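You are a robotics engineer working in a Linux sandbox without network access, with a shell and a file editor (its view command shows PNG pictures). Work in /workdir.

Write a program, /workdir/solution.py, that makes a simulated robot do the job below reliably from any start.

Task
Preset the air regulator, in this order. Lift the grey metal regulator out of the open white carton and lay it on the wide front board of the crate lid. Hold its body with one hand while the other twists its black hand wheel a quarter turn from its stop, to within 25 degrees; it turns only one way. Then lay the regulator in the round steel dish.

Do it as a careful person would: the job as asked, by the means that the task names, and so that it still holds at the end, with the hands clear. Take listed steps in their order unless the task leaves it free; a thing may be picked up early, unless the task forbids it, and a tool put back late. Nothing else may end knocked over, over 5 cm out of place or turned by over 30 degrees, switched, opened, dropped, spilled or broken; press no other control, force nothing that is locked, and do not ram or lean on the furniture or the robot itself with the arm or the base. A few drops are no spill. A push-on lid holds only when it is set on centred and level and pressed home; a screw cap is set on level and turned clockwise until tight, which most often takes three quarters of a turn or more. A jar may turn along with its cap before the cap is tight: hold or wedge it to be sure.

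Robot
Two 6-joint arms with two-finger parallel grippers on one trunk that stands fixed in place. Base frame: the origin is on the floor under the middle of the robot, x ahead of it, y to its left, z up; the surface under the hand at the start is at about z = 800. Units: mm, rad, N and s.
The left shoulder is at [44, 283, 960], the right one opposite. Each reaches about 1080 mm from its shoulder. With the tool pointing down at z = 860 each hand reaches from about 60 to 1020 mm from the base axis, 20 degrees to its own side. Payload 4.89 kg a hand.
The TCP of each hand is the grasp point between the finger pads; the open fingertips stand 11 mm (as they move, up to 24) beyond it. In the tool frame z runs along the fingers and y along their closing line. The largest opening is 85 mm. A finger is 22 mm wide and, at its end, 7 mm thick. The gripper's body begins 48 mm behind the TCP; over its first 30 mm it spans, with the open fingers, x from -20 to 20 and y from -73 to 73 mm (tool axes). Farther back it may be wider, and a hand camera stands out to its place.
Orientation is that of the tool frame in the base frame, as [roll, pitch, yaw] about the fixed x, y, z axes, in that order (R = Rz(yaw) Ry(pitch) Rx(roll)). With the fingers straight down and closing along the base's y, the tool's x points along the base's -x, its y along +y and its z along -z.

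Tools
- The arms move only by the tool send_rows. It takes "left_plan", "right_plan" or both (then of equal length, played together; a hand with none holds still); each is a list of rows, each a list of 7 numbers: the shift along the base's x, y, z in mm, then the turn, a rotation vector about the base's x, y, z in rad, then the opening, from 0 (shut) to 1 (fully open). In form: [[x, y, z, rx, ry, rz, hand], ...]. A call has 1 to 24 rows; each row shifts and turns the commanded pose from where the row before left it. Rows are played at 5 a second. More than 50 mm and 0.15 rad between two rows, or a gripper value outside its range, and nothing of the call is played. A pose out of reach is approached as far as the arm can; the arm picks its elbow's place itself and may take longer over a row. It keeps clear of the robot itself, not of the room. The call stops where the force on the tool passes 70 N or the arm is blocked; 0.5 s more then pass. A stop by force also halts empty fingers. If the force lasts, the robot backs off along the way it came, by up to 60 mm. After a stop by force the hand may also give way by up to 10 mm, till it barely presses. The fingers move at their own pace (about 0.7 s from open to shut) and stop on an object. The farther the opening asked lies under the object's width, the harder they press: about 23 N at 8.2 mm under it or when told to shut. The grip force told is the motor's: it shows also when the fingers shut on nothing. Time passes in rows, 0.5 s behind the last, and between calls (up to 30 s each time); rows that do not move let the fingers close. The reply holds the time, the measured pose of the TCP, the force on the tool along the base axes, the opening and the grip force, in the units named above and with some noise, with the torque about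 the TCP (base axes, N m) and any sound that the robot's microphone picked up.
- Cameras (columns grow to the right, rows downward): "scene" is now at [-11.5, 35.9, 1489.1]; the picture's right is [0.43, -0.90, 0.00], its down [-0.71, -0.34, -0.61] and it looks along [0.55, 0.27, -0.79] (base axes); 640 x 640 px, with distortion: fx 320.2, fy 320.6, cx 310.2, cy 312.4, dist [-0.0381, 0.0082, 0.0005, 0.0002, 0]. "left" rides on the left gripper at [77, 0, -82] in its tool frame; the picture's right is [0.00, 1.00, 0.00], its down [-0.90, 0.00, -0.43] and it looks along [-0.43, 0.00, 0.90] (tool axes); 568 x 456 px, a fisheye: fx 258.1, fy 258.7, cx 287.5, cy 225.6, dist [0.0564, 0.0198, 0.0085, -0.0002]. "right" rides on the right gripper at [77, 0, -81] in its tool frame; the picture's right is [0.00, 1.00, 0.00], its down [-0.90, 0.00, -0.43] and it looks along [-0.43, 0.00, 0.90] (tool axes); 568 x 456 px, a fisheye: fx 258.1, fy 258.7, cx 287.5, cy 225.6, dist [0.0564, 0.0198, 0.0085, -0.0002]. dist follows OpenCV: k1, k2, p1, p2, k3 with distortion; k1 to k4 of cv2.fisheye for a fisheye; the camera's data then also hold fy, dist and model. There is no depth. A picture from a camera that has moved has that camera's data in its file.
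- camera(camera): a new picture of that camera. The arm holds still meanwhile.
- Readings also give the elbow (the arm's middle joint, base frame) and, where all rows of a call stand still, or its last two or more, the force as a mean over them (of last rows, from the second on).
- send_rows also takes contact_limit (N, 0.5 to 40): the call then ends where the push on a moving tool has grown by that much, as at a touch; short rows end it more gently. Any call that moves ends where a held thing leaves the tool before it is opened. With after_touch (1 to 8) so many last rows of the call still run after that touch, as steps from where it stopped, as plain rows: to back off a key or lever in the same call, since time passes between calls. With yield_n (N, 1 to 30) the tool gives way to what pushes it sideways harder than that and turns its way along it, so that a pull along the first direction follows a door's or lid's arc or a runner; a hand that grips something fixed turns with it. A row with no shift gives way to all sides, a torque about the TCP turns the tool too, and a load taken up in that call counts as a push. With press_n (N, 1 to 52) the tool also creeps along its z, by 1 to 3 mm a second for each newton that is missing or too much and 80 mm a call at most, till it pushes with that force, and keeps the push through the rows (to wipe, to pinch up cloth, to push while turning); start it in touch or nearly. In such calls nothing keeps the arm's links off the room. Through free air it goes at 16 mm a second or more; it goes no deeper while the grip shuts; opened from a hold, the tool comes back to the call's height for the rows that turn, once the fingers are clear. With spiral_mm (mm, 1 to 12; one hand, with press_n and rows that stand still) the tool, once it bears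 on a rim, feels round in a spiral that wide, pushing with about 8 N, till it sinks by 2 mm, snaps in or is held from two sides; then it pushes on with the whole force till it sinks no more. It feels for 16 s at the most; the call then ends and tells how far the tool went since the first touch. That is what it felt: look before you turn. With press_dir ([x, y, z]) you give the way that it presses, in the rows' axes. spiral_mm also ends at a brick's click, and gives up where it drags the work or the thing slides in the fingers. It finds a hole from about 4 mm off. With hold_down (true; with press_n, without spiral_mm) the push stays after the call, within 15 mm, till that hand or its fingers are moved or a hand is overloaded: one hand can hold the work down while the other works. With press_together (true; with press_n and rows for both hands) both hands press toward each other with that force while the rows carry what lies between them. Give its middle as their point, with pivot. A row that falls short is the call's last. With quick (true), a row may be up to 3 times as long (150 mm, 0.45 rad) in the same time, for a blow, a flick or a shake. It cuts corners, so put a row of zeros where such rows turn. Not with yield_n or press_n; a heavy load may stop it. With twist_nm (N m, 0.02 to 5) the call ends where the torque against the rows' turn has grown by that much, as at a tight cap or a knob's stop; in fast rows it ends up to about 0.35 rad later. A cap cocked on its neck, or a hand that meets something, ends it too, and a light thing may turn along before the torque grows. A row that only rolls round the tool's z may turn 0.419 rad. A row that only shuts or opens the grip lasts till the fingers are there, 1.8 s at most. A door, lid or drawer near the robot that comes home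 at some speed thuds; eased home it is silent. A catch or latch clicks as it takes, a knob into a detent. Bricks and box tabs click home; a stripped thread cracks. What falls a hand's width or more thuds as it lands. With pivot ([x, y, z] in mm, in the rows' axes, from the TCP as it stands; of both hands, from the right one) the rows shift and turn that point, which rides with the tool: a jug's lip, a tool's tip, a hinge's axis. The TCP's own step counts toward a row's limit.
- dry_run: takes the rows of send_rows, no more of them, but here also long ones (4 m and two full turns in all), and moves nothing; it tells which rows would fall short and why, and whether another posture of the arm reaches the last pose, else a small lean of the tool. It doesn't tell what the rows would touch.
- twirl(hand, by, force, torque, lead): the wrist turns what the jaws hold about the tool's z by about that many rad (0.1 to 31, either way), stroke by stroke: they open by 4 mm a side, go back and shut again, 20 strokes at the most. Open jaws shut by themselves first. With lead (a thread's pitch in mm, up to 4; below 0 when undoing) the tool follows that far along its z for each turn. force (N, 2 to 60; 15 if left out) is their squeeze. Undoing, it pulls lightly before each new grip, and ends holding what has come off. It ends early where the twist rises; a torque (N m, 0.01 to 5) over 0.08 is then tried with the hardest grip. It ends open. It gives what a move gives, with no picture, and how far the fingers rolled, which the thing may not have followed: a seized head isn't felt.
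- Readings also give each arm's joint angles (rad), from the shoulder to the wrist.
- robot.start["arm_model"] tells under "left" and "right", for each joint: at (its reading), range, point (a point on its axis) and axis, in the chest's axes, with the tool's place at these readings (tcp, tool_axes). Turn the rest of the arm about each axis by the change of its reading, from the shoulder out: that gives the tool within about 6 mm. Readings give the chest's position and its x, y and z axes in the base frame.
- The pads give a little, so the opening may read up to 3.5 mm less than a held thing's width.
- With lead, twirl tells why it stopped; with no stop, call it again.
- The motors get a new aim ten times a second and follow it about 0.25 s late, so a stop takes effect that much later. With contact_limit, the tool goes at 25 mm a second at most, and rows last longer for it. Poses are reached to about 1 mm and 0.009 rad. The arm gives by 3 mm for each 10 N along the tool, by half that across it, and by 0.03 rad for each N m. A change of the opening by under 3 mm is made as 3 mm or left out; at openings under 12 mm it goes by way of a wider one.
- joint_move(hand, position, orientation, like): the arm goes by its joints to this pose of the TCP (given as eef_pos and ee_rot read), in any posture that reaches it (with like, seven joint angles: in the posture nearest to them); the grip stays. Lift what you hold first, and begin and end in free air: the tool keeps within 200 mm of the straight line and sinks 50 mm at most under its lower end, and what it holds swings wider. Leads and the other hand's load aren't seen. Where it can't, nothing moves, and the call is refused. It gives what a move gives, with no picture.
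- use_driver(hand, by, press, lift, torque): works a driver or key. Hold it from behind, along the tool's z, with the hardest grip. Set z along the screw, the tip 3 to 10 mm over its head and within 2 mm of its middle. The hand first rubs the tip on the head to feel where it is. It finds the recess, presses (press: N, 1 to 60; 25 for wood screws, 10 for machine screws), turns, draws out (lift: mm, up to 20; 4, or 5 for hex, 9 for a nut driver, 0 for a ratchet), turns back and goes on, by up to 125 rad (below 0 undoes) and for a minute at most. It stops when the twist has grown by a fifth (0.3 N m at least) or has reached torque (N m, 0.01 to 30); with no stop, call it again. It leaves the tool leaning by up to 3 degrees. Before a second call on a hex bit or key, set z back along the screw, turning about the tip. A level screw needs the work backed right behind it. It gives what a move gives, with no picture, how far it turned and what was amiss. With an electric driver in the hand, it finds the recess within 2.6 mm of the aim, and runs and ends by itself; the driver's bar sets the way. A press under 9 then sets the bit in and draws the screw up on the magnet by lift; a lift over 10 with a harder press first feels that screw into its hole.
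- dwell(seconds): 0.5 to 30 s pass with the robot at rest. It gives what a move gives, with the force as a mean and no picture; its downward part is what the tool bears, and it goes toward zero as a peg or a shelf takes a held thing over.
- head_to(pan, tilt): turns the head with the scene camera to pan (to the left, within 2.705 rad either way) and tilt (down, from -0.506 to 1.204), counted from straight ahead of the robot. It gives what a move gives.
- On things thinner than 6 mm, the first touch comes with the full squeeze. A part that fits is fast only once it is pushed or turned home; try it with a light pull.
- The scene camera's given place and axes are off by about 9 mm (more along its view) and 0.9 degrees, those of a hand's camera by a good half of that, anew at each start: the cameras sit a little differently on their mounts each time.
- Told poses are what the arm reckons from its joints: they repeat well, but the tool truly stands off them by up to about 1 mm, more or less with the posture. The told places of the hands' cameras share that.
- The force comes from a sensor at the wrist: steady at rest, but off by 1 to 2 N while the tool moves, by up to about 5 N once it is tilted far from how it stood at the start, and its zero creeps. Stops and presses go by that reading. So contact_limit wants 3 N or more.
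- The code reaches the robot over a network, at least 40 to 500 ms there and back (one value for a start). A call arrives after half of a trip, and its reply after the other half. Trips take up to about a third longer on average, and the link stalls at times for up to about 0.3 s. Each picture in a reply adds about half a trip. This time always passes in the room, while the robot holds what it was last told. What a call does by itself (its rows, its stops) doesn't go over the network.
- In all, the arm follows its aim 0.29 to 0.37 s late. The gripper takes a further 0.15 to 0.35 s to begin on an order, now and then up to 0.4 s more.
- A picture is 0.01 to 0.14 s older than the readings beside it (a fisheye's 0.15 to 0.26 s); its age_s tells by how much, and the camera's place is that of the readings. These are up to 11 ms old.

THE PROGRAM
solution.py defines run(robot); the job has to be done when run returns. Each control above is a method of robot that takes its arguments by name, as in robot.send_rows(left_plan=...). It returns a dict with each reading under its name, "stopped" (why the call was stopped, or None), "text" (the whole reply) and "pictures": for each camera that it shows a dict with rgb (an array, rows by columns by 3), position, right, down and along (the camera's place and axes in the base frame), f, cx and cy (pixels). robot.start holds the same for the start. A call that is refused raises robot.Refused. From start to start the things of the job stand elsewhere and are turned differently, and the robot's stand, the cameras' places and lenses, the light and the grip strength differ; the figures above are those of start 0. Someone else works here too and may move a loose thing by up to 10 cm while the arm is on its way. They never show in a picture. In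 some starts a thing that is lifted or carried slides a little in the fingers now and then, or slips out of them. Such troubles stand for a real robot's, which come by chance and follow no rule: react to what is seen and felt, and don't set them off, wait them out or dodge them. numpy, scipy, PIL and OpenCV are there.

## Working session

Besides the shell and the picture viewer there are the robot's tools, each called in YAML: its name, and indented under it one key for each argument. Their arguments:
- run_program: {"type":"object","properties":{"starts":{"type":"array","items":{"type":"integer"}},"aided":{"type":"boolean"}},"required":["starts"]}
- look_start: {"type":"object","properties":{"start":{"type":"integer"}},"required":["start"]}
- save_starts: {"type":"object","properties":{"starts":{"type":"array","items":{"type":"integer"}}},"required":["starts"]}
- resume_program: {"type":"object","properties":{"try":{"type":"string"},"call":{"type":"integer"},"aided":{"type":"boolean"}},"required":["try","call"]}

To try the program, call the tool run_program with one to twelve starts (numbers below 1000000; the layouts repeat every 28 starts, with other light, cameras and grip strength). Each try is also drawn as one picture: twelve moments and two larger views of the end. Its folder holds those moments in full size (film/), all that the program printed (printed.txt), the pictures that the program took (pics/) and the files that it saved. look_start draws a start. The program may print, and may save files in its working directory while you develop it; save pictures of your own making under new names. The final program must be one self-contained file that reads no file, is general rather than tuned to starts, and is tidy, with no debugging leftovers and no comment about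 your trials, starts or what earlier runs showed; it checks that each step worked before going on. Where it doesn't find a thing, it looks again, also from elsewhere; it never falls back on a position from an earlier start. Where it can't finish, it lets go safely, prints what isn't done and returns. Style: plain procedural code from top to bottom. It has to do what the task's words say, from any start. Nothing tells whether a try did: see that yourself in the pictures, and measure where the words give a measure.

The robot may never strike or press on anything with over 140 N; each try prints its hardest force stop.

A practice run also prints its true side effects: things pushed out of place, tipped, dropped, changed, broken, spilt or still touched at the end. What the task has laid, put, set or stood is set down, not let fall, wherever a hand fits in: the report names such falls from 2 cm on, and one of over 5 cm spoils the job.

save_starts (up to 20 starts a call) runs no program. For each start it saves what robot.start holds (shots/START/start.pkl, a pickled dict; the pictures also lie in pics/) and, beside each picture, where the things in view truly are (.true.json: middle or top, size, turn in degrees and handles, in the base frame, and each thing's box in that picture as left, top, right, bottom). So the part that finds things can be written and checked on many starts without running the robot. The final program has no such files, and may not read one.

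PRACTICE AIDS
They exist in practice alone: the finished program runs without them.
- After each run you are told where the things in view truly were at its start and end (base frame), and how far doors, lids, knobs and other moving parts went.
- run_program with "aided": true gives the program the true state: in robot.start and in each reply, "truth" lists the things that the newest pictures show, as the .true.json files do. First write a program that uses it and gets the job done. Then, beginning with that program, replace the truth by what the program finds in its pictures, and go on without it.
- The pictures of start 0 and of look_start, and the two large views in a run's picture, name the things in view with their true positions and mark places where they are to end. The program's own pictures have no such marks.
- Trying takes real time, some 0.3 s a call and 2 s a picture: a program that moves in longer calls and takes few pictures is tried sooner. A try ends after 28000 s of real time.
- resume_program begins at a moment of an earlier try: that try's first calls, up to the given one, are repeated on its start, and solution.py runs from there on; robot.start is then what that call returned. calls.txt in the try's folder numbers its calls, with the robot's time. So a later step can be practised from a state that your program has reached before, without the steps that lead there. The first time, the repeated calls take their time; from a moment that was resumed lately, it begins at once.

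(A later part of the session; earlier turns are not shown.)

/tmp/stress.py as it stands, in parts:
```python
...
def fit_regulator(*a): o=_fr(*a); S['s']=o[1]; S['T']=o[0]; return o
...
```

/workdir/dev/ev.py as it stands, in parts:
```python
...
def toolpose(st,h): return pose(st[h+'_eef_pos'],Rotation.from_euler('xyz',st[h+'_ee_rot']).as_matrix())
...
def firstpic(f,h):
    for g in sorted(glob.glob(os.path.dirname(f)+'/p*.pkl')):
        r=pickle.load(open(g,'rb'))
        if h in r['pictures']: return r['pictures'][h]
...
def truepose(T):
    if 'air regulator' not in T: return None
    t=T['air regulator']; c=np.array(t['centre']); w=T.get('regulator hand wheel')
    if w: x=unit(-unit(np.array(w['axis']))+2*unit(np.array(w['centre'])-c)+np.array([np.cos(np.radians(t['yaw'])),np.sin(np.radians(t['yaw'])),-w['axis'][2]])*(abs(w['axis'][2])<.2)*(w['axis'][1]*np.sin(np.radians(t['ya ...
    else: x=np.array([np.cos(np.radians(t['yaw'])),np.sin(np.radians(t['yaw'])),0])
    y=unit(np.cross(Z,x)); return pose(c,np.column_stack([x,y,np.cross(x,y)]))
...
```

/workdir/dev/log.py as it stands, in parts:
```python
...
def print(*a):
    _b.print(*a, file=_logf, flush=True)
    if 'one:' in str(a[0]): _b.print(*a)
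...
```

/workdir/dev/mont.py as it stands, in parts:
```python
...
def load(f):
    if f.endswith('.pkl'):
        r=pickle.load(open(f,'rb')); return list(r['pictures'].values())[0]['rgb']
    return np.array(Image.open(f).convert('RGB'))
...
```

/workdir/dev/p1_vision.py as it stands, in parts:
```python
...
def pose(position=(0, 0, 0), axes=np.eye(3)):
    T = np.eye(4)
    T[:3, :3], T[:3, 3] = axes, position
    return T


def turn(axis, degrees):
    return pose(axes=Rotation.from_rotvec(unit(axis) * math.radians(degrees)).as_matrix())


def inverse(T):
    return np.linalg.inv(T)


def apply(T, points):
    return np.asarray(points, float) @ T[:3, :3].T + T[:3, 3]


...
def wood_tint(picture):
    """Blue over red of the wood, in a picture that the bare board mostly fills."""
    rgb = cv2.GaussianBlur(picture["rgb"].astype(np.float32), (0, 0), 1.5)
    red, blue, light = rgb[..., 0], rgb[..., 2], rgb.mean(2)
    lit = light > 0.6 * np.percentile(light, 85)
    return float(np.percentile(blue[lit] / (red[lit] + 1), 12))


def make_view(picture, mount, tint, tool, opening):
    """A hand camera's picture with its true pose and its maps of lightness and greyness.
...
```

run_program:
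  starts: [5618,280019,280001,2800,28014,5608]
  aided: true

```text
start 5618: the program ran to its end; ended at 153 s after 88 calls; force stops 0; side effects: none; picture: runs/024_start5618/film.png
truly, at the start (base frame, mm): air regulator middle [901.0, 191.0, 828.0], turned -88.0 degrees; front lid board top [465.0, 20.0, 817.0], turned -90.0 degrees; regulator hand wheel middle [904.0, 96.0, 828.0], turned to -0.0 degrees (shut 0.0, open 2160.0); parts dish top [436.0, -338.0, 831.0], turned 156.0 degrees; 8 x 20 x 6 mm valve seat middle [655.0, 212.0, 804.0], turned -90.0 degrees; steel parts dish middle [436.0, -338.0, 838.0], turned 156.0 degrees; chevron seal set middle [672.0, 158.0, 814.0], turned -90.0 degrees; rubber valve cup middle [685.0, 212.0, 806.0], turned -90.0 degrees; grey wiper ring middle [685.0, 252.0, 805.0], turned -90.0 degrees; thermal switch middle [655.0, 127.0, 804.0], turned -88.0 degrees; small cup bag middle [696.0, 213.0, 804.0]; grey guide bush middle [710.0, 252.0, 808.0], turned -55.0 degrees; small bush bag middle [708.0, 253.0, 803.0]; 53 mm O-ring middle [666.0, -167.0, 804.0], turned -90.0 degrees; valve parts bag middle [713.0, 231.0, 805.0]; chevron seal set middle [698.0, 119.0, 821.0], turned 122.0 degrees
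truly, at the end (base frame, mm): air regulator middle [437.0, -341.0, 859.0], turned -90.0 degrees; front lid board top [465.0, 20.0, 817.0], turned -90.0 degrees; regulator hand wheel middle [437.0, -436.0, 864.0], turned to 89.2 degrees (shut 0.0, open 2160.0); parts dish top [436.0, -338.0, 831.0], turned 156.0 degrees; regulator adjusting screw middle [437.0, -416.0, 863.0], slid to 0.3 (shut 0.0, open 8.0); steel parts dish middle [436.0, -338.0, 838.0], turned 156.0 degrees; 32 mm O-ring middle [690.0, 470.0, 802.0], turned -90.0 degrees; 32 mm O-ring middle [725.0, 445.0, 802.0], turned -90.0 degrees; open poly bag middle [732.0, 458.0, 801.0]; grey wiper ring middle [685.0, 252.0, 805.0], turned -90.0 degrees; 53 mm O-ring middle [666.0, -167.0, 804.0], turned -90.0 degrees; 8 x 20 x 6 mm valve seat middle [655.0, 212.0, 804.0], turned -90.0 degrees; flat flange gasket middle [666.0, -165.0, 801.0], turned -90.0 degrees; 9 x 16 x 3.5 mm stem seal middle [672.0, -159.0, 803.0], turned -90.0 degrees; 45 mm O-ring middle [674.0, -154.0, 808.0], turned -90.0 degrees; grey guide bush middle [710.0, 252.0, 808.0], turned -55.0 degrees
truly, parts that move: regulator hand wheel turns from 0 (shut) to 2160 (open) degrees: -0 at the start, -0 to 89.2 on the way, 89.2 at the end; carton lid turns from 0 (shut) to 150 (open) degrees: 150 at the start, 150 to 150 on the way, 150 at the end; regulator adjusting screw slides from 0 (shut) to 8 (open) mm: -0 at the start, -0 to 0.3 on the way, 0.3 at the end
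Done: the regulator is preset and lies in the dish.

start 280019: the program ran to its end; ended at 183 s after 106 calls; force stops 0; side effects: none; picture: runs/024_start280019/film.png
truly, at the start (base frame, mm): air regulator middle [901.0, 241.0, 828.0], turned -88.0 degrees; front lid board top [465.0, 70.0, 817.0], turned -90.0 degrees; regulator hand wheel middle [904.0, 146.0, 828.0], turned to -0.0 degrees (shut 0.0, open 2160.0); parts dish top [490.0, -197.0, 831.0], turned -10.0 degrees; steel parts dish middle [490.0, -197.0, 838.0], turned -10.0 degrees; 53 mm O-ring middle [666.0, -117.0, 804.0], turned -90.0 degrees; 45 mm O-ring middle [674.0, -104.0, 808.0], turned -90.0 degrees; flat flange gasket middle [666.0, -115.0, 801.0], turned -90.0 degrees; 9 x 16 x 3.5 mm stem seal middle [672.0, -109.0, 803.0], turned -90.0 degrees; o-ring bag middle [695.0, -115.0, 804.0]; small o-ring bag middle [720.0, -115.0, 802.0]; 28 x 50 x 5 mm rod seal middle [678.0, -3.0, 804.0], turned -90.0 degrees; 28 x 50 x 7 mm rod seal middle [696.0, -7.0, 810.0], turned -90.0 degrees; 46 mm O-ring middle [699.0, -1.0, 815.0], turned -91.0 degrees; grey rubber washer middle [684.0, -5.0, 801.0], turned -90.0 degrees; rod seal bag middle [696.0, -13.0, 805.0]
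truly, at the end (base frame, mm): air regulator middle [489.0, -201.0, 859.0], turned -90.0 degrees; front lid board top [465.0, 70.0, 817.0], turned -90.0 degrees; regulator hand wheel middle [489.0, -296.0, 864.0], turned to 83.3 degrees (shut 0.0, open 2160.0); parts dish top [490.0, -198.0, 831.0], turned -11.0 degrees; regulator adjusting screw middle [489.0, -276.0, 863.0], slid to 0.3 (shut 0.0, open 8.0); steel parts dish middle [490.0, -198.0, 838.0], turned -11.0 degrees; 53 mm O-ring middle [666.0, -117.0, 804.0], turned -90.0 degrees; flat flange gasket middle [666.0, -115.0, 801.0], turned -90.0 degrees; 45 mm O-ring middle [674.0, -104.0, 808.0], turned -90.0 degrees; 9 x 16 x 3.5 mm stem seal middle [672.0, -109.0, 803.0], turned -90.0 degrees; o-ring bag middle [695.0, -115.0, 804.0]; 14 mm O-ring middle [714.0, -130.0, 802.0], turned -90.0 degrees; 32 mm O-ring middle [690.0, 520.0, 802.0], turned -90.0 degrees; 14 mm O-ring middle [714.0, -115.0, 802.0], turned -90.0 degrees; small o-ring bag middle [720.0, -115.0, 802.0]; 14 mm O-ring middle [727.0, -123.0, 803.0], turned -90.0 degrees
truly, parts that move: regulator hand wheel turns from 0 (shut) to 2160 (open) degrees: -0 at the start, -0 to 87.7 on the way, 83.3 at the end; carton lid turns from 0 (shut) to 150 (open) degrees: 150 at the start, 150 to 150 on the way, 150 at the end; regulator adjusting screw slides from 0 (shut) to 8 (open) mm: -0 at the start, -0 to 0.3 on the way, 0.3 at the end
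Done: the regulator is preset and lies in the dish.

start 280001: the program ran to its end; ended at 147 s after 84 calls; force stops 0; side effects: none; picture: runs/024_start280001/film.png
truly, at the start (base frame, mm): air regulator middle [901.0, 191.0, 828.0], turned -88.0 degrees; front lid board top [465.0, 20.0, 817.0], turned -90.0 degrees; regulator hand wheel middle [904.0, 96.0, 828.0], turned to -0.0 degrees (shut 0.0, open 2160.0); parts dish top [486.0, -214.0, 831.0], turned 58.0 degrees; 32 mm O-ring middle [725.0, 445.0, 802.0], turned -90.0 degrees; grey guide bush middle [710.0, 252.0, 808.0], turned -55.0 degrees; open poly bag middle [732.0, 458.0, 801.0]; 32 mm O-ring middle [690.0, 470.0, 802.0], turned -90.0 degrees; small bush bag middle [708.0, 253.0, 803.0]; grey wiper ring middle [685.0, 252.0, 805.0], turned -90.0 degrees; valve parts bag middle [713.0, 231.0, 805.0]; steel parts dish middle [486.0, -214.0, 838.0], turned 58.0 degrees; small cup bag middle [696.0, 213.0, 804.0]; rubber valve cup middle [685.0, 212.0, 806.0], turned -90.0 degrees; 8 x 20 x 6 mm valve seat middle [655.0, 212.0, 804.0], turned -90.0 degrees; chevron seal set middle [718.0, 158.0, 814.0], turned -90.0 degrees
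truly, at the end (base frame, mm): air regulator middle [487.0, -216.0, 859.0], turned -90.0 degrees; front lid board top [465.0, 20.0, 817.0], turned -90.0 degrees; regulator hand wheel middle [486.0, -311.0, 864.0], turned to 87.1 degrees (shut 0.0, open 2160.0); parts dish top [486.0, -214.0, 831.0], turned 58.0 degrees; regulator adjusting screw middle [486.0, -292.0, 863.0], slid to 0.3 (shut 0.0, open 8.0); steel parts dish middle [486.0, -214.0, 838.0], turned 58.0 degrees; 53 mm O-ring middle [666.0, -167.0, 804.0], turned -90.0 degrees; 45 mm O-ring middle [674.0, -154.0, 808.0], turned -90.0 degrees; flat flange gasket middle [666.0, -165.0, 801.0], turned -90.0 degrees; 9 x 16 x 3.5 mm stem seal middle [672.0, -159.0, 803.0], turned -90.0 degrees; o-ring bag middle [695.0, -165.0, 804.0]; 32 mm O-ring middle [690.0, 470.0, 802.0], turned -90.0 degrees; 28 x 50 x 5 mm rod seal middle [678.0, -53.0, 804.0], turned -90.0 degrees; 14 mm O-ring middle [714.0, -180.0, 802.0], turned -90.0 degrees; 14 mm O-ring middle [714.0, -165.0, 802.0], turned -90.0 degrees; small o-ring bag middle [720.0, -165.0, 802.0]
truly, parts that move: regulator hand wheel turns from 0 (shut) to 2160 (open) degrees: -0 at the start, -0 to 87.1 on the way, 87.1 at the end; carton lid turns from 0 (shut) to 150 (open) degrees: 150 at the start, 150 to 150 on the way, 150 at the end; regulator adjusting screw slides from 0 (shut) to 8 (open) mm: -0 at the start, -0 to 0.3 on the way, 0.3 at the end
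Done: the regulator is preset and lies in the dish.

start 2800: the program ran to its end; ended at 155 s after 88 calls; force stops 0; side effects: none; picture: runs/024_start2800/film.png
truly, at the start (base frame, mm): air regulator middle [851.0, 141.0, 828.0], turned -88.0 degrees; front lid board top [415.0, -30.0, 817.0], turned -90.0 degrees; regulator hand wheel middle [854.0, 46.0, 828.0], turned to -0.0 degrees (shut 0.0, open 2160.0); parts dish top [459.0, -208.0, 831.0], turned -25.0 degrees; rubber valve cup middle [635.0, 162.0, 806.0], turned -90.0 degrees; grey guide bush middle [660.0, 202.0, 808.0], turned -55.0 degrees; chevron seal set middle [622.0, 108.0, 814.0], turned -90.0 degrees; grey wiper ring middle [635.0, 202.0, 805.0], turned -90.0 degrees; small cup bag middle [646.0, 163.0, 804.0]; valve parts bag middle [663.0, 181.0, 805.0]; 8 x 20 x 6 mm valve seat middle [605.0, 162.0, 804.0], turned -90.0 degrees; small bush bag middle [658.0, 203.0, 803.0]; chevron seal set middle [668.0, 108.0, 814.0], turned -90.0 degrees; chevron seal set middle [648.0, 69.0, 821.0], turned 122.0 degrees; dark red port plug middle [622.0, 108.0, 806.0], turned -90.0 degrees; dark red port plug middle [668.0, 108.0, 806.0], turned -90.0 degrees
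truly, at the end (base frame, mm): air regulator middle [458.0, -213.0, 859.0], turned -90.0 degrees; front lid board top [415.0, -30.0, 817.0], turned -90.0 degrees; regulator hand wheel middle [459.0, -307.0, 865.0], turned to 88.5 degrees (shut 0.0, open 2160.0); parts dish top [459.0, -208.0, 831.0], turned -25.0 degrees; regulator adjusting screw middle [459.0, -288.0, 864.0], slid to 0.3 (shut 0.0, open 8.0); steel parts dish middle [459.0, -208.0, 838.0], turned -25.0 degrees; 45 mm O-ring middle [624.0, -204.0, 808.0], turned -90.0 degrees; 53 mm O-ring middle [616.0, -217.0, 804.0], turned -90.0 degrees; flat flange gasket middle [616.0, -215.0, 801.0], turned -90.0 degrees; 9 x 16 x 3.5 mm stem seal middle [622.0, -209.0, 803.0], turned -90.0 degrees; 32 mm O-ring middle [640.0, 420.0, 802.0], turned -90.0 degrees; 28 x 50 x 5 mm rod seal middle [628.0, -103.0, 804.0], turned -90.0 degrees; 46 mm O-ring middle [649.0, -101.0, 815.0], turned -91.0 degrees; 28 x 50 x 7 mm rod seal middle [646.0, -107.0, 810.0], turned -90.0 degrees; grey rubber washer middle [634.0, -105.0, 801.0], turned -90.0 degrees; o-ring bag middle [644.0, -215.0, 804.0]
truly, parts that move: regulator hand wheel turns from 0 (shut) to 2160 (open) degrees: -0 at the start, -0 to 88.6 on the way, 88.5 at the end; carton lid turns from 0 (shut) to 150 (open) degrees: 150 at the start, 150 to 150 on the way, 150 at the end; regulator adjusting screw slides from 0 (shut) to 8 (open) mm: -0 at the start, -0 to 0.3 on the way, 0.3 at the end
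Done: the regulator is preset and lies in the dish.

start 28014: the program ran to its end; ended at 127 s after 82 calls; force stops 0; side effects: none; picture: runs/024_start28014/film.png
truly, at the start (base frame, mm): air regulator middle [901.0, 242.0, 828.0], turned -88.0 degrees; front lid board top [465.0, 70.0, 817.0], turned -90.0 degrees; regulator hand wheel middle [904.0, 147.0, 828.0], turned to -0.0 degrees (shut 0.0, open 2160.0); parts dish top [412.0, -163.0, 831.0], turned -172.0 degrees; steel parts dish middle [412.0, -163.0, 838.0], turned -172.0 degrees; 53 mm O-ring middle [666.0, -117.0, 804.0], turned -90.0 degrees; 45 mm O-ring middle [674.0, -104.0, 808.0], turned -90.0 degrees; flat flange gasket middle [666.0, -115.0, 801.0], turned -90.0 degrees; 9 x 16 x 3.5 mm stem seal middle [672.0, -109.0, 803.0], turned -90.0 degrees; o-ring bag middle [695.0, -115.0, 804.0]; small o-ring bag middle [720.0, -115.0, 802.0]; chevron seal set middle [672.0, 208.0, 814.0], turned -90.0 degrees; 8 x 20 x 6 mm valve seat middle [655.0, 262.0, 804.0], turned -90.0 degrees; 28 x 50 x 5 mm rod seal middle [678.0, -3.0, 804.0], turned -90.0 degrees; rubber valve cup middle [685.0, 262.0, 806.0], turned -90.0 degrees; chevron seal set middle [698.0, 169.0, 821.0], turned 122.0 degrees
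truly, at the end (base frame, mm): air regulator middle [411.0, -166.0, 859.0], turned -91.0 degrees; front lid board top [465.0, 70.0, 817.0], turned -90.0 degrees; regulator hand wheel middle [409.0, -260.0, 864.0], turned to 88.6 degrees (shut 0.0, open 2160.0); regulator adjusting screw middle [409.0, -241.0, 863.0], slid to 0.3 (shut 0.0, open 8.0); steel parts dish middle [412.0, -163.0, 838.0], turned -172.0 degrees; adjustable spanner middle [690.0, -390.0, 808.0], turned -65.0 degrees; 53 mm O-ring middle [666.0, -117.0, 804.0], turned -90.0 degrees; flat flange gasket middle [666.0, -115.0, 801.0], turned -90.0 degrees; 45 mm O-ring middle [674.0, -104.0, 808.0], turned -90.0 degrees; 9 x 16 x 3.5 mm stem seal middle [672.0, -109.0, 803.0], turned -90.0 degrees; o-ring bag middle [695.0, -115.0, 804.0]; 14 mm O-ring middle [714.0, -130.0, 802.0], turned -90.0 degrees; 14 mm O-ring middle [714.0, -115.0, 802.0], turned -90.0 degrees; rag middle [718.0, -693.0, 813.0], its own corners [[735.0, -684.0, 801.0], [804.0, -754.0, 801.0], [673.0, -804.0, 822.0], [635.0, -656.0, 801.0]], 49% lying open; small o-ring bag middle [720.0, -115.0, 802.0]; 14 mm O-ring middle [727.0, -123.0, 803.0], turned -90.0 degrees
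truly, parts that move: regulator hand wheel turns from 0 (shut) to 2160 (open) degrees: -0 at the start, -0 to 88.6 on the way, 88.6 at the end; carton lid turns from 0 (shut) to 150 (open) degrees: 150 at the start, 150 to 150 on the way, 150 at the end; regulator adjusting screw slides from 0 (shut) to 8 (open) mm: -0 at the start, -0 to 0.3 on the way, 0.3 at the end
Done: the regulator is preset and lies in the dish.

start 5608: the program crashed; ended at 90 s after 48 calls; force stops 0; side effects: regulator is still touched; picture: runs/024_start5608/film.png
truly, at the start (base frame, mm): air regulator middle [901.0, 142.0, 828.0], turned -88.0 degrees; front lid board top [465.0, -30.0, 817.0], turned -90.0 degrees; regulator hand wheel middle [904.0, 47.0, 828.0], turned to -0.0 degrees (shut 0.0, open 2160.0); parts dish top [391.0, -449.0, 831.0], turned -172.0 degrees; steel parts dish middle [391.0, -449.0, 838.0], turned -172.0 degrees; adjustable spanner middle [690.0, -490.0, 808.0], turned -65.0 degrees; 53 mm O-ring middle [666.0, -217.0, 804.0], turned -90.0 degrees; flat flange gasket middle [666.0, -215.0, 801.0], turned -90.0 degrees; 45 mm O-ring middle [674.0, -204.0, 808.0], turned -90.0 degrees; 9 x 16 x 3.5 mm stem seal middle [672.0, -209.0, 803.0], turned -90.0 degrees; o-ring bag middle [695.0, -215.0, 804.0]; small o-ring bag middle [720.0, -215.0, 802.0]; steel hex nipple middle [782.0, -218.0, 810.0], turned 88.0 degrees; pressure switch middle [870.0, -500.0, 830.0], turned -90.0 degrees; parts scale tare button middle [667.0, 686.0, 819.0], slid to -0.0 (shut 0.0, open 2.0)
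truly, at the end (base frame, mm): air regulator middle [455.0, 89.0, 882.0], turned -90.0 degrees; front lid board top [465.0, -30.0, 817.0], turned -90.0 degrees; regulator hand wheel middle [455.0, -6.0, 882.0], turned to -0.0 degrees (shut 0.0, open 2160.0); parts dish top [391.0, -449.0, 831.0], turned -172.0 degrees; regulator adjusting screw middle [455.0, 14.0, 882.0], slid to -0.0 (shut 0.0, open 8.0); thermal switch middle [655.0, 78.0, 804.0], turned -88.0 degrees; 8 x 20 x 6 mm valve seat middle [655.0, 162.0, 804.0], turned -90.0 degrees; chevron seal set middle [672.0, 108.0, 814.0], turned -90.0 degrees; oval rubber gasket cap middle [673.0, 37.0, 805.0], turned -56.0 degrees; 43 x 59 x 6.5 mm piston seal middle [665.0, -24.0, 812.0], turned -90.0 degrees; chevron seal set middle [698.0, 69.0, 821.0], turned 122.0 degrees; 64 mm O-ring middle [671.0, -22.0, 817.0], turned -90.0 degrees; rubber valve cup middle [685.0, 162.0, 806.0], turned -90.0 degrees; steel parts dish middle [391.0, -449.0, 838.0], turned -172.0 degrees; grey rubber diaphragm middle [667.0, -24.0, 801.0], turned -90.0 degrees; 42 x 65 x 7 mm piston seal middle [673.0, -25.0, 805.0], turned -90.0 degrees
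truly, parts that move: regulator hand wheel turns from 0 (shut) to 2160 (open) degrees: -0 at the start, -0 to -0 on the way, -0 at the end; parts scale tare button slides from 0 (shut) to 2 (open) mm: -0 at the start, -0 to -0 on the way, -0 at the end; carton lid turns from 0 (shut) to 150 (open) degrees: 150 at the start, 150 to 150 on the way, 150 at the end; regulator adjusting screw slides from 0 (shut) to 8 (open) mm: -0 at the start, -0 to -0 on the way, -0 at the end
Traceback (most recent call last):
  File "solution.py", line 1094, in run
    def run(robot): _run(_Logged(robot))
                    ~~~~^^^^^^^^^^^^^^^^
  File "solution.py", line 1009, in run
    undone = do_job(robot)
  File "solution.py", line 992, in do_job
    regulator = preset_wheel(robot, spot)
  File "solution.py", line 1064, in g
    try: out = f(*a, **k)
               ~^^^^^^^^^
  File "solution.py", line 914, in preset_wheel
    if not lay_on_board(robot, around(regulator), spot):
           ~~~~~~~~~~~~^^^^^^^^^^^^^^^^^^^^^^^^^^^^^^^^
  File "solution.py", line 1064, in g
    try: out = f(*a, **k)
               ~^^^^^^^^^
  File "solution.py", line 842, in lay_on_board
    held = check_hold(look(robot, "left"), held)
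  File "solution.py", line 1064, in g
    try: out = f(*a, **k)
               ~^^^^^^^^^
  File "solution.py", line 1081, in check_hold
    def check_hold(v, h): _L['best'] = 0; return _ch(v, h)
                                                 ~~~^^^^^^
  File "solution.py", line 778, in check_hold
    T, support = fit_regulator(view, start, spread)
                 ~~~~~~~~~~~~~^^^^^^^^^^^^^^^^^^^^^
  File "solution.py", line 1064, in g
    try: out = f(*a, **k)
               ~^^^^^^^^^
  File "solution.py", line 319, in fit_regulator
    return fit_outline(view, view["colour"], regulator_outline, start, spread, (12, 8, 5, 4, 3))
  File "solution.py", line 246, in fit_outline
    points, tangents = outline(view, T)
                       ~~~~~~~^^^^^^^^^
  File "solution.py", line 306, in regulator_outline
    keep = in_sight(view, apply(T, along))
  File "solution.py", line 171, in in_sight
    seen = in_picture(view, points)
  File "solution.py", line 150, in in_picture
    return inside & (sample(view["covered"], pixels) == 0)
                     ~~~~~~^^^^^^^^^^^^^^^^^^^^^^^^^
  File "solution.py", line 140, in sample
    values = cv2.remap(image, grid[..., 0], grid[..., 1], cv2.INTER_LINEAR, borderMode=cv2.BORDER_REPLICATE)
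cv2.error: OpenCV(4.12.0) /io/opencv/modules/imgproc/src/imgwarp.cpp:1713: error: (-215:Assertion failed) dst.cols < SHRT_MAX && dst.rows < SHRT_MAX && src.cols < SHRT_MAX && src.rows < SHRT_MAX in function 'remap'
```

```bash
cd /workdir; cut -c1-220 runs/024_start5608/log.txt; ls runs/024_start5608 runs/024_start5608/pics; echo; cut -c1-200 runs/024_start280019/log.txt
```

```text
#3 p01 find_board: 453 true [465.0, -30.0, 817.0]
#3 p01 fit_dish: 0.07 [334. 468. 859.] err [-56.5 916.8   0. ]
#6 p02 fit_dish: 0.91 [ 392. -450.  859.] err [ 0.5 -0.7  0. ]
#10 p03 see_regulator: 0.76/0.76 n14 [900. 143. 828.] h272 p-0 r0 err [-0.8 -0.5 -0.   0.   0.  -0.1] wheel -0
#13 p04 see_regulator: 0.71/0.71 n3 [901. 143. 828.] h272 p0 r-0 err [-1.  -0.2 -0.  -0.  -0.  -0.1] wheel -0
#16 p04 set_fingers: left w 51.9 F [-0.3, 0.5, 2.6]
#16 p04 grip: NARROW
#20 p05 check_hold: 0.87 [454.  88. 919.] h270 p-0 r-0 err [-0.4 -1.1  0.3 -0.2  0.1  0.3] wheel 0 slid [ 1.  -0.1  0.2 -0.3  0.2  0.1]
   #23 t=44.4 left STOP row 8 (left hand): the force on the tool changed by as much [453.8, 98.1, 875.0] F [0.0, 0.2, -2.8] T [-0.03, -0.04, 0.0] w 51.9 []
#29 p06 see_regulator: 0.72/0.59 n3 [454.  90. 843.] h270 p-0 r-0 err [-0.5 -1.  -0.  -0.   0.   0.3] wheel 0
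#32 p07 see_regulator: 0.63/0.59 n16 [505. 112. 843.] h222 p-0 r-0 err [ 0.1 -1.4 -0.  -0.   0.   0.2] wheel 0
#32 p07 hover_over: FAILED
#32 p07 grip: HOLDING FAILED
#35 p08 see_regulator: 0.64/0.40 n16 [505. 112. 838.] h221 p5 r-1 err [-0.3 -1.5 -4.5 -1.1 -5.4 -0.2] wheel 0
#38 p09 see_regulator: 0.67/0.57 n14 [505. 111. 843.] h222 p-0 r0 err [ 0.1 -0.7 -0.   0.   0.   0.1] wheel 0
#41 p10 see_regulator: 0.66/0.64 n3 [505. 111. 843.] h222 p0 r0 err [ 0.4 -0.8 -0.   0.  -0.   0.2] wheel 0
#44 p10 set_fingers: left w 51.9 F [-0.1, 0.1, 0.0]
#44 p10 grip: DEEP
runs/024_start5608:
calls.txt
film
film.png
log.txt
p01.pkl
p02.pkl
p03.pkl
p04.pkl
p05.pkl
p06.pkl
p07.pkl
p08.pkl
p09.pkl
p10.pkl
p11.pkl
pics
printed.txt
solution.py

runs/024_start5608/pics:
000_left.json
000_left.png
000_right.json
000_right.png
000_scene.json
000_scene.png
003_left.json
003_left.png
007_right.json
007_right.png
013_left.json
013_left.png
017_left.json
017_left.png
026_left.json
026_left.png
037_left.json
037_left.png
040_left.json
040_left.png
044_left.json
044_left.png
048_left.json
048_left.png
052_left.json
052_left.png
061_left.json
061_left.png

#3 p01 find_board: 455 true [465.0, 70.0, 817.0]
#3 p01 fit_dish: 0.89 [ 491. -196.  859.] err [ 0.7  0.8 -0. ]
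#6 p02 fit_dish: 0.90 [ 490. -197.  859.] err [ 0.1 -0.1  0. ]
#10 p03 see_regulator: 0.80/0.78 n14 [900. 241. 828.] h271 p-0 r-0 err [-0.5 -1.  -0.  -0.   0.  -0.4] wheel -0
#13 p04 see_regulator: 0.79/0.79 n3 [901. 242. 828.] h271 p-0 r-0 err [-0.5 -0.2 -0.  -0.   0.  -0.3] wheel -0
#16 p04 set_fingers: left w 51.8 F [-0.6, 0.5, 0.4]
#16 p04 grip: NARROW
#20 p05 check_hold: 0.78 [456. 102. 920.] h270 p-0 r-0 err [-0.   0.3  0.8 -0.1  0.3 -0.2] wheel 0 slid [ 0.3 -0.1  0.  -0.3  0.3  0.2]
   #23 t=38.9 left STOP row 9 (left hand): the force on the tool changed by as much [456.2, 110.9, 875.0] F [0.1, 0.2, -2.6] T [-0.04, 0.0, 0.0] w 51.8 []
#29 p06 see_regulator: 0.75/0.63 n3 [456. 102. 843.] h270 p-0 r-0 err [ 1.2 -0.5 -0.  -0.   0.  -0.2] wheel 0
#32 p07 see_regulator: 0.73/0.73 n16 [495. 134. 843.] h245 p-0 r-0 err [ 0.7 -0.1 -0.  -0.   0.  -0.2] wheel 0
#32 p07 hover_over: FAILED
#32 p07 grip: HOLDING FAILED
#35 p08 see_regulator: 0.65/0.54 n16 [493. 135. 843.] h246 p0 r0 err [ 1.2 -1.9 -0.   0.  -0.   0.7] wheel 0
#38 p09 see_regulator: 0.68/0.68 n3 [495. 134. 843.] h244 p-0 r-0 err [ 1.   0.1  0.  -0.   0.  -0.4] wheel 0
#42 p09 set_fingers: left w 51.8 F [-0.3, -0.3, 0.5]
#42 p09 grip: HOLDING
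#45 p10 fit_regulator: 0.83 [495. 134. 844.] h244 p0 r-0 err [ 0.8  0.1  1.  -0.3 -0.5 -0.2] wheel 0
#48 p10 set_fingers: right w 40.3 F [-1.2, -0.2, 0.8]
#52 p10 set_fingers: right w 40.3 F [-0.4, -0.2, 0.2]
#56 p10 set_fingers: right w 40.6 F [-0.4, 0.2, 0.5]
#60 p10 twist_wheel: turned 89.6
#69 p11 see_regulator: 0.77/0.76 n3 [495. 136. 843.] h245 p0 r-0 err [-0.7  0.2 -0.  -0.  -0.  -0.2] wheel 88
#72 p12 see_regulator: 0.73/0.68 n3 [495. 135. 843.] h245 p-0 r-0 err [-0.2  0.2 -0.  -0.   0.   0.1] wheel 88
#75 p12 set_fingers: right w 51.8 F [-0.4, 0.1, 0.5]
#75 p12 grip: DEEP
   #79 t=139.5 right STOP row 7 (right hand): the held thing left the tool; the comma [489.4, -200.4, 936.1] F [0.0, 1.1, 0.4] T [-0.14, -0.01, 0.0] w 35.5 []
#79 p12 carry: FAILED
#79 p12 bring_to_dish: FAILED
#82 p12 let_go: done
#85 p13 see_regulator: 0.88/0.00 n3 [ 479. -201.  859.] h274 p4 r-2 err [-1.5 -0.5 -0.2 -1.6  0.1  0.3] wheel 84
#89 p14 see_regulator: 0.87/0.45 n3 [ 479. -202.  859.] h274 p3 r-2 err [-0.  -1.  -0.2 -2.3  0.5  0. ] wheel 84
#92 p14 set_fingers: right w 52.5 F [1.4, -0.5, 2.9]
#92 p14 grip: SHALLOW
#96 p15 check_hold: 0.79 [ 489. -200.  921.] h270 p3 r0 err [ 0.1 -0.6 -0.2  0.5  0.4 -0. ] wheel 83 slid [ 0.   0.3  1.   0.7  0.6 -0. ]
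#96 p15 fit_dish: 0.96 [ 490. -198.  859.] err [-0.2  0.1  0. ]
   #99 t=170.2 right STOP row 7 (right hand): the force on the tool changed by as muc [488.9, -190.8, 889.5] F [-1.1, 0.6, -2.0] T [0.06, -0.05, 0.0] w 52.5 []
#106 p16 fit_dish: 0.94 [ 490. -197.  859.] err [0.5 1.  0. ]
#106 p16 see_regulator: 0.84/0.00 n3 [ 489. -200.  859.] h271 p4 r-2 err [-1.5 -0.3 -0.4 -1.8 -0.9  0.5] wheel 83
Done: the regulator is preset and lies in the dish.
```

View /workdir/runs/024_start5608/pics/061_left.png

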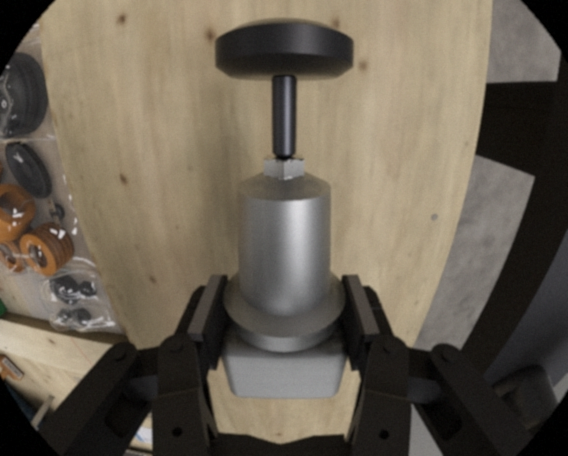

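```bash
cd /workdir/dev; cat ds.py; cat /tmp/gg.py | head -50
```

```text
from ev import *
def dataset(pat='../runs/0*_start*/p*.pkl',skip=('006',)):
    for f in sorted(glob.glob(pat)):
        if any('/'+s in f for s in skip) and not f.endswith(('p03.pkl','p04.pkl','p06.pkl')): continue
        r=pickle.load(open(f,'rb'))
        if 'mount' not in r or 'truth' not in r: continue
        v,T=lv(f); v['name']=f.split('/')[2][:3]+'/'+f.split('start')[1].split('/')[0]+'/'+f.split('/')[-1][:-4]; v['file']=f
        if np.allclose(r['mount'],np.eye(4)): v['camera']=v['camera']@find_mount(v)[0]
        yield v,T
import sys; sys.path.insert(0,'/tmp')
from stress import *
ims=[]
for a in sys.argv[1:]:
    f,k=a.split(':'); f='../runs/%s.pkl'%f
    r=pickle.load(open(f,'rb')); h=list(r['pictures'])[0]; st=r['state']; T={t['name']:t for t in r['truth']}; Tt=truepose(T)
    v=make_view(alter(r['pictures'][h],k),r['mount'],wood_tint(alter(firstpic(f,h),k)),toolpose(st,h),st[h+'_width'])
    im=v['lens']['rgb'].copy(); S['all']=[]; print(a); t=time.time(); gs=regulator_guesses(v,float(open(os.path.dirname(f)+"/log.txt").read().split("true [")[1].split(",")[0])-10,*LIES[0]); print('guess t %.2f'%(time.time()-t)); t=time.time()
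    for i,g in enumerate(gs):
        G,s=fit_regulator(v,g,(10,10,8,8,8,8)); l=looks_like_regulator(v,G,True)
        p=project(v,apply(g,[(-60,0,15),(95,0,15)])).astype(int); cv2.arrowedLine(im,tuple(p[0].tolist()),tuple(p[1].tolist()),(255,0,0),1); cv2.putText(im,str(i),tuple(p[0].tolist()),0,.5,(0,0,255),2)
        if apart(g,Tt)[0]<60 or s*l>.35: print('  ',i,'%.2f %.2f'%(s,l),err(Tt,g),err(Tt,G))
    print('fit t %.2f'%((time.time()-t)/max(1,len(gs)))); ims.append(im)
montage(ims,3)
```

```bash
cd /workdir/dev; cat > /tmp/rep.py <<'EOF'
import sys; sys.path.insert(0,'/tmp')
from stress import *
f='../runs/024_start5608/p11.pkl'
r=pickle.load(open(f,'rb')); h='left'; st=r['state']; T={t['name']:t for t in r['truth']}; Tt=truepose(T)
v=make_view(r['pictures'][h],r['mount'],wood_tint(firstpic(f,h)),toolpose(st,h),st[h+'_width'])
held=inverse(v['tool'])@Tt; print(held.round(2))
closing = abs(held[1, :3]); spread = np.r_[8 - 7 * closing, 0.5 + 9.5 * closing]
t=time.time()
for tip, aside, down in itertools.product((0, 12, -12, 24, -24), (0, 10, -10), (0, 8, 16, 24, -8)):
    start = v["tool"] @ pose((aside, 0, down)) @ turn(Y, tip) @ held
    try:
        G,s=fit_regulator(v,start,spread); print(tip,aside,down,'%.2f'%s,err(Tt,G), 'eye',apply(inverse(G),v['camera'][:3,3]).round())
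    except Exception as e: print(tip,aside,down,'EXC',str(e)[:40], 'eye',apply(inverse(start),v['camera'][:3,3]).round())
print(time.time()-t)
EOF
python3 /tmp/rep.py; grep -h check_hold ../runs/0[12]*/log.txt | awk '{print $4}' | sort -n | tr '\n' ' '
```

```text
[[ 1.   0.  -0.   0.8]
 [ 0.  -1.   0.  -0.7]
 [-0.  -0.  -1.  11.9]
 [ 0.   0.   0.   1. ]]
0 0 0 0.58 [-2.4 -0.7 -0.6  0.  -1.3 -0. ] eye [82. -1. 83.]
0 0 8 0.57 [-2.4 -0.7 -0.6 -0.  -1.3 -0.1] eye [82. -1. 83.]
0 0 16 0.58 [-2.4 -0.6 -0.6  0.  -1.3 -0.1] eye [82. -1. 83.]
0 0 24 0.44 [ -0.5   1.  -19.4   0.1 -10.1  -0.4] eye [95. -2. 88.]
0 0 -8 0.50 [-2.  -0.3  2.5  0.1  0.6 -0.3] eye [79. -1. 82.]
0 10 0 0.36 [15.5  0.3  3.  -0.1 10.4  0.1] eye [47. -2. 91.]
0 10 8 0.39 [ 8.4 -0.8 -3.4  0.1 -0.1  0.9] eye [69. -2. 87.]
0 10 16 0.37 [  6.7   0.4 -15.3  -0.1  -8.   -0. ] eye [84. -2. 88.]
0 10 24 0.40 [  5.6   1.  -23.3   0.2  -6.4  -0.2] eye [84. -2. 99.]
0 10 -8 0.38 [ 9.  -0.   1.4  0.   2.6  0.3] eye [65. -2. 86.]
0 -10 0 0.35 [-8.7 -1.9 -2.4 -0.2 -4.8  1.2] eye [93. -2. 79.]
0 -10 8 0.35 [-8.7 -1.9 -2.4 -0.4 -4.8  1.2] eye [93. -2. 79.]
0 -10 16 0.42 [-10.2   0.3 -27.   -0.   -8.4   0.3] eye [103.  -3.  97.]
0 -10 24 0.43 [-10.1   0.3 -27.   -0.1  -8.4   0.3] eye [103.  -3.  97.]
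0 -10 -8 0.35 [-10.6  -0.8   5.9   0.    0.4   0.3] eye [88. -1. 79.]
12 0 0 0.42 [-1.4 -0.6 -0.5 -0.2 -1.3 -0.1] eye [81. -1. 83.]
12 0 8 0.50 [-2.  -0.3  2.5  0.1  0.6 -0.3] eye [79. -1. 82.]
12 0 16 0.46 [  1.7   0.9 -16.2  -0.  -13.   -0.5] eye [97. -2. 81.]
12 0 24 0.46 [  2.5  -3.1 -20.5  -0.1 -13.5   1.3] eye [98. -1. 84.]
12 0 -8 0.34 [-0.8 -0.5  3.2 -0.1 -7.9 -0.3] eye [89. -1. 69.]
12 10 0 0.28 [ 12.2  -0.6  -8.4   0.2 -20.6  -0.2] eye [94. -1. 63.]
12 10 8 0.34 [ 11.4   0.1  -6.4   0.2 -18.   -0.7] eye [91. -1. 65.]
12 10 16 0.30 [ 11.4   0.6  -9.8   0.1 -19.9  -1.1] eye [94. -1. 66.]
12 10 24 0.29 [ 16.5  -0.7 -18.6  -0.3 -12.8   0.8] eye [82. -3. 86.]
12 10 -8 0.35 [11.1 -0.9  9.1 -0.2 -7.6 -0. ] eye [76. -1. 65.]
12 -10 0 0.37 [-8.3 -0.2 -0.  -0.1 -8.9 -0.4] eye [98. -1. 70.]
12 -10 8 0.32 [ -6.9  -0.4  -6.4   0.1 -13.3  -0.2] eye [103.  -1.  68.]
12 -10 16 0.38 [ -4.3   0.6 -20.    0.  -13.9  -0.2] eye [105.  -2.  81.]
12 -10 24 0.41 [-10.1   0.2 -27.1  -0.1  -8.4   0.3] eye [103.  -3.  97.]
12 -10 -8 0.37 [-8.3 -0.2 -0.  -0.1 -8.9 -0.4] eye [98. -1. 70.]
-12 0 0 0.58 [-1.6 -1.5 -1.4 -0.1  0.7  1.2] eye [78. -2. 86.]
-12 0 8 0.27 [ -5.4   0.8 -11.3   0.    8.9   0.4] eye [ 67.  -3. 107.]
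-12 0 16 0.28 [ -5.5   1.  -11.2  -0.    8.6   0.2] eye [ 68.  -3. 107.]
-12 0 24 0.41 [ -3.9   1.1 -22.5   0.1  -8.3  -0.4] eye [96. -2. 94.]
-12 0 -8 0.58 [-2.4 -0.6 -0.6 -0.  -1.3 -0.1] eye [82. -1. 83.]
-12 10 0 0.56 [-1.1 -1.   1.8  0.2  2.9  0.9] eye [75. -2. 86.]
-12 10 8 0.56 [-1.  -1.   1.8  0.2  2.9  0.9] eye [75. -2. 86.]
-12 10 16 0.56 [-1.1 -1.   1.8  0.2  2.9  0.9] eye [75. -2. 86.]
-12 10 24 0.44 [  2.5   0.7 -17.7  -0.   -9.   -0.2] eye [90. -2. 89.]
-12 10 -8 0.48 [ 1.3 -0.8  1.8  0.2  3.1  0.8] eye [72. -2. 86.]
-12 -10 0 0.34 [-13.1  -1.   -2.7  -0.3  -8.4   0. ] eye [103.  -1.  72.]
-12 -10 8 0.30 [-13.7  -1.6  -3.9  -0.3  -6.9   0.3] eye [101.  -1.  76.]
-12 -10 16 0.31 [-14.6   1.2  -7.   -0.3  -1.7  -0.5] eye [95. -3. 88.]
-12 -10 24 0.37 [ -7.9   1.3 -20.9   0.3  20.4   1.1] eye [ 44.  -4. 128.]
-12 -10 -8 0.34 [-13.   -0.9  -2.7  -0.2  -8.3  -0.1] eye [102.  -1.  73.]
24 0 0 0.24 [  4.6   0.3 -18.   -0.  -36.2   0.5] eye [119.  -3.  39.]
24 0 8 0.32 [  0.6   0.3 -10.7   0.2 -23.1  -0.9] eye [108.  -0.  57.]
24 0 16 0.33 [  2.6  -0.8 -15.5  -0.1 -20.7   0.1] eye [105.  -1.  66.]
24 0 24 0.45 [  5.4   1.  -24.8   0.1 -19.4  -0.5] eye [104.  -2.  78.]
24 0 -8 0.19 [  2.5   0.1  12.7  -0.1 -20.4  -0.2] eye [95. -2. 41.]
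24 10 0 0.34 [ 11.4   0.   -6.3   0.1 -18.1  -0.7] eye [91. -1. 65.]
24 10 8 0.29 [ 12.6   0.4  -9.2   0.3 -19.   -0.9] eye [92. -1. 67.]
24 10 16 0.32 [ 16.   -0.4 -12.9   0.1 -23.5  -0.4] eye [95. -1. 64.]
24 10 24 0.29 [ 10.2  -1.6 -20.2   0.  -19.3   0.3] eye [98. -1. 76.]
24 10 -8 EXC OpenCV(4.12.0) /io/opencv/modules/imgpro eye [88. -2. 43.]
24 -10 0 0.22 [ -1.4   1.1  -5.5  -0.1 -27.6   0.5] eye [112.  -4.  43.]
24 -10 8 0.31 [ -6.4  -0.3 -14.1   0.1 -25.2  -0.2] eye [118.  -1.  53.]
24 -10 16 0.31 [ -6.3  -0.9 -15.2  -0.  -23.5   0.4] eye [117.  -2.  58.]
24 -10 24 0.29 [ -5.5  -1.  -18.9   0.1 -24.6  -0.3] eye [119.  -0.  59.]
24 -10 -8 0.18 [ -5.8  -0.1  10.2  -0.2 -22.8  -0.1] eye [106.  -2.  36.]
-24 0 0 0.30 [ 1.2  0.2  8.1  0.1 36.5  0.3] eye [ 16.  -2. 107.]
-24 0 8 0.30 [ 0.2 -0.5  4.9  0.2 34.9  0.8] eye [ 18.  -2. 109.]
-24 0 16 0.28 [ -7.8   0.9 -20.6  -0.   19.9   0.3] eye [ 45.  -3. 127.]
-24 0 24 0.33 [ -7.8   0.9 -20.7  -0.1  20.1  -0.3] eye [ 44.  -3. 128.]
-24 0 -8 0.28 [-4.7 -1.  23.5  0.2 32.4  0.4] eye [37. -1. 95.]
-24 10 0 0.28 [ 3.4 -0.3  3.   0.1 28.8  0.7] eye [ 26.  -2. 107.]
-24 10 8 0.27 [ 3.3 -0.4  2.3  0.1 28.6  0.7] eye [ 26.  -2. 107.]
-24 10 16 0.30 [  0.    1.6 -15.9  -0.3  19.1  -1. ] eye [ 41.  -3. 120.]
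-24 10 24 0.25 [  7.2   0.6 -17.7  -0.4  28.5  -0.3] eye [ 14.  -3. 123.]
-24 10 -8 0.50 [ 0.7 -0.4 -0.9  0.1  5.1  0.6] eye [69. -2. 91.]
-24 -10 0 0.25 [-4.3 -0.9 24.9 -0.1 33.2 -0.1] eye [36. -1. 94.]
-24 -10 8 0.24 [-10.5   1.8   1.5   0.   21.8   0. ] eye [ 51.  -4. 109.]
-24 -10 16 0.31 [-11.8   1.8  -0.1   0.   19.2   0.5] eye [ 57.  -4. 109.]
-24 -10 24 0.27 [-10.4   0.8 -26.6   0.4  28.2   1.6] eye [ 25.  -3. 139.]
-24 -10 -8 0.26 [-8.4 -0.6 24.3 -0.1 28.5 -0.3] eye [47. -1. 94.]
6.688299655914307
0.36 0.46 0.60 0.63 0.64 0.65 0.66 0.66 0.66 0.66 0.66 0.66 0.66 0.67 0.67 0.67 0.67 0.67 0.67 0.67 0.67 0.67 0.68 0.68 0.68 0.68 0.68 0.68 0.68 0.68 0.68 0.68 0.68 0.68 0.69 0.69 0.69 0.69 0.69 0.69 0.70 0.70 0.70 0.70 0.70 0.70 0.70 0.70 0.70 0.71 0.71 0.72 0.72 0.72 0.72 0.72 0.72 0.72 0.73 0.73 0.73 0.74 0.75 0.75 0.75 0.75 0.75 0.75 0.75 0.76 0.76 0.76 0.76 0.77 0.77 0.78 0.78 0.78 0.79 0.79 0.80 0.80 0.80 0.81 0.81 0.81 0.82 0.83 0.83 0.84 0.85 0.86 0.86 0.86 0.87 0.87 0.87 0.87 0.87 0.88 0.88 0.88 0.88 0.88 0.88 0.89 0.89 0.89 0.89 0.89 0.89 0.89 0.89 0.90 0.90 0.90 0.90 0.90 0.91 0.92 0.92 0.92 0.92 0.92 0.92 0.92 0.92 0.92 0.93 0.93 0.93 0.94 0.95 0.95 0.97 
```

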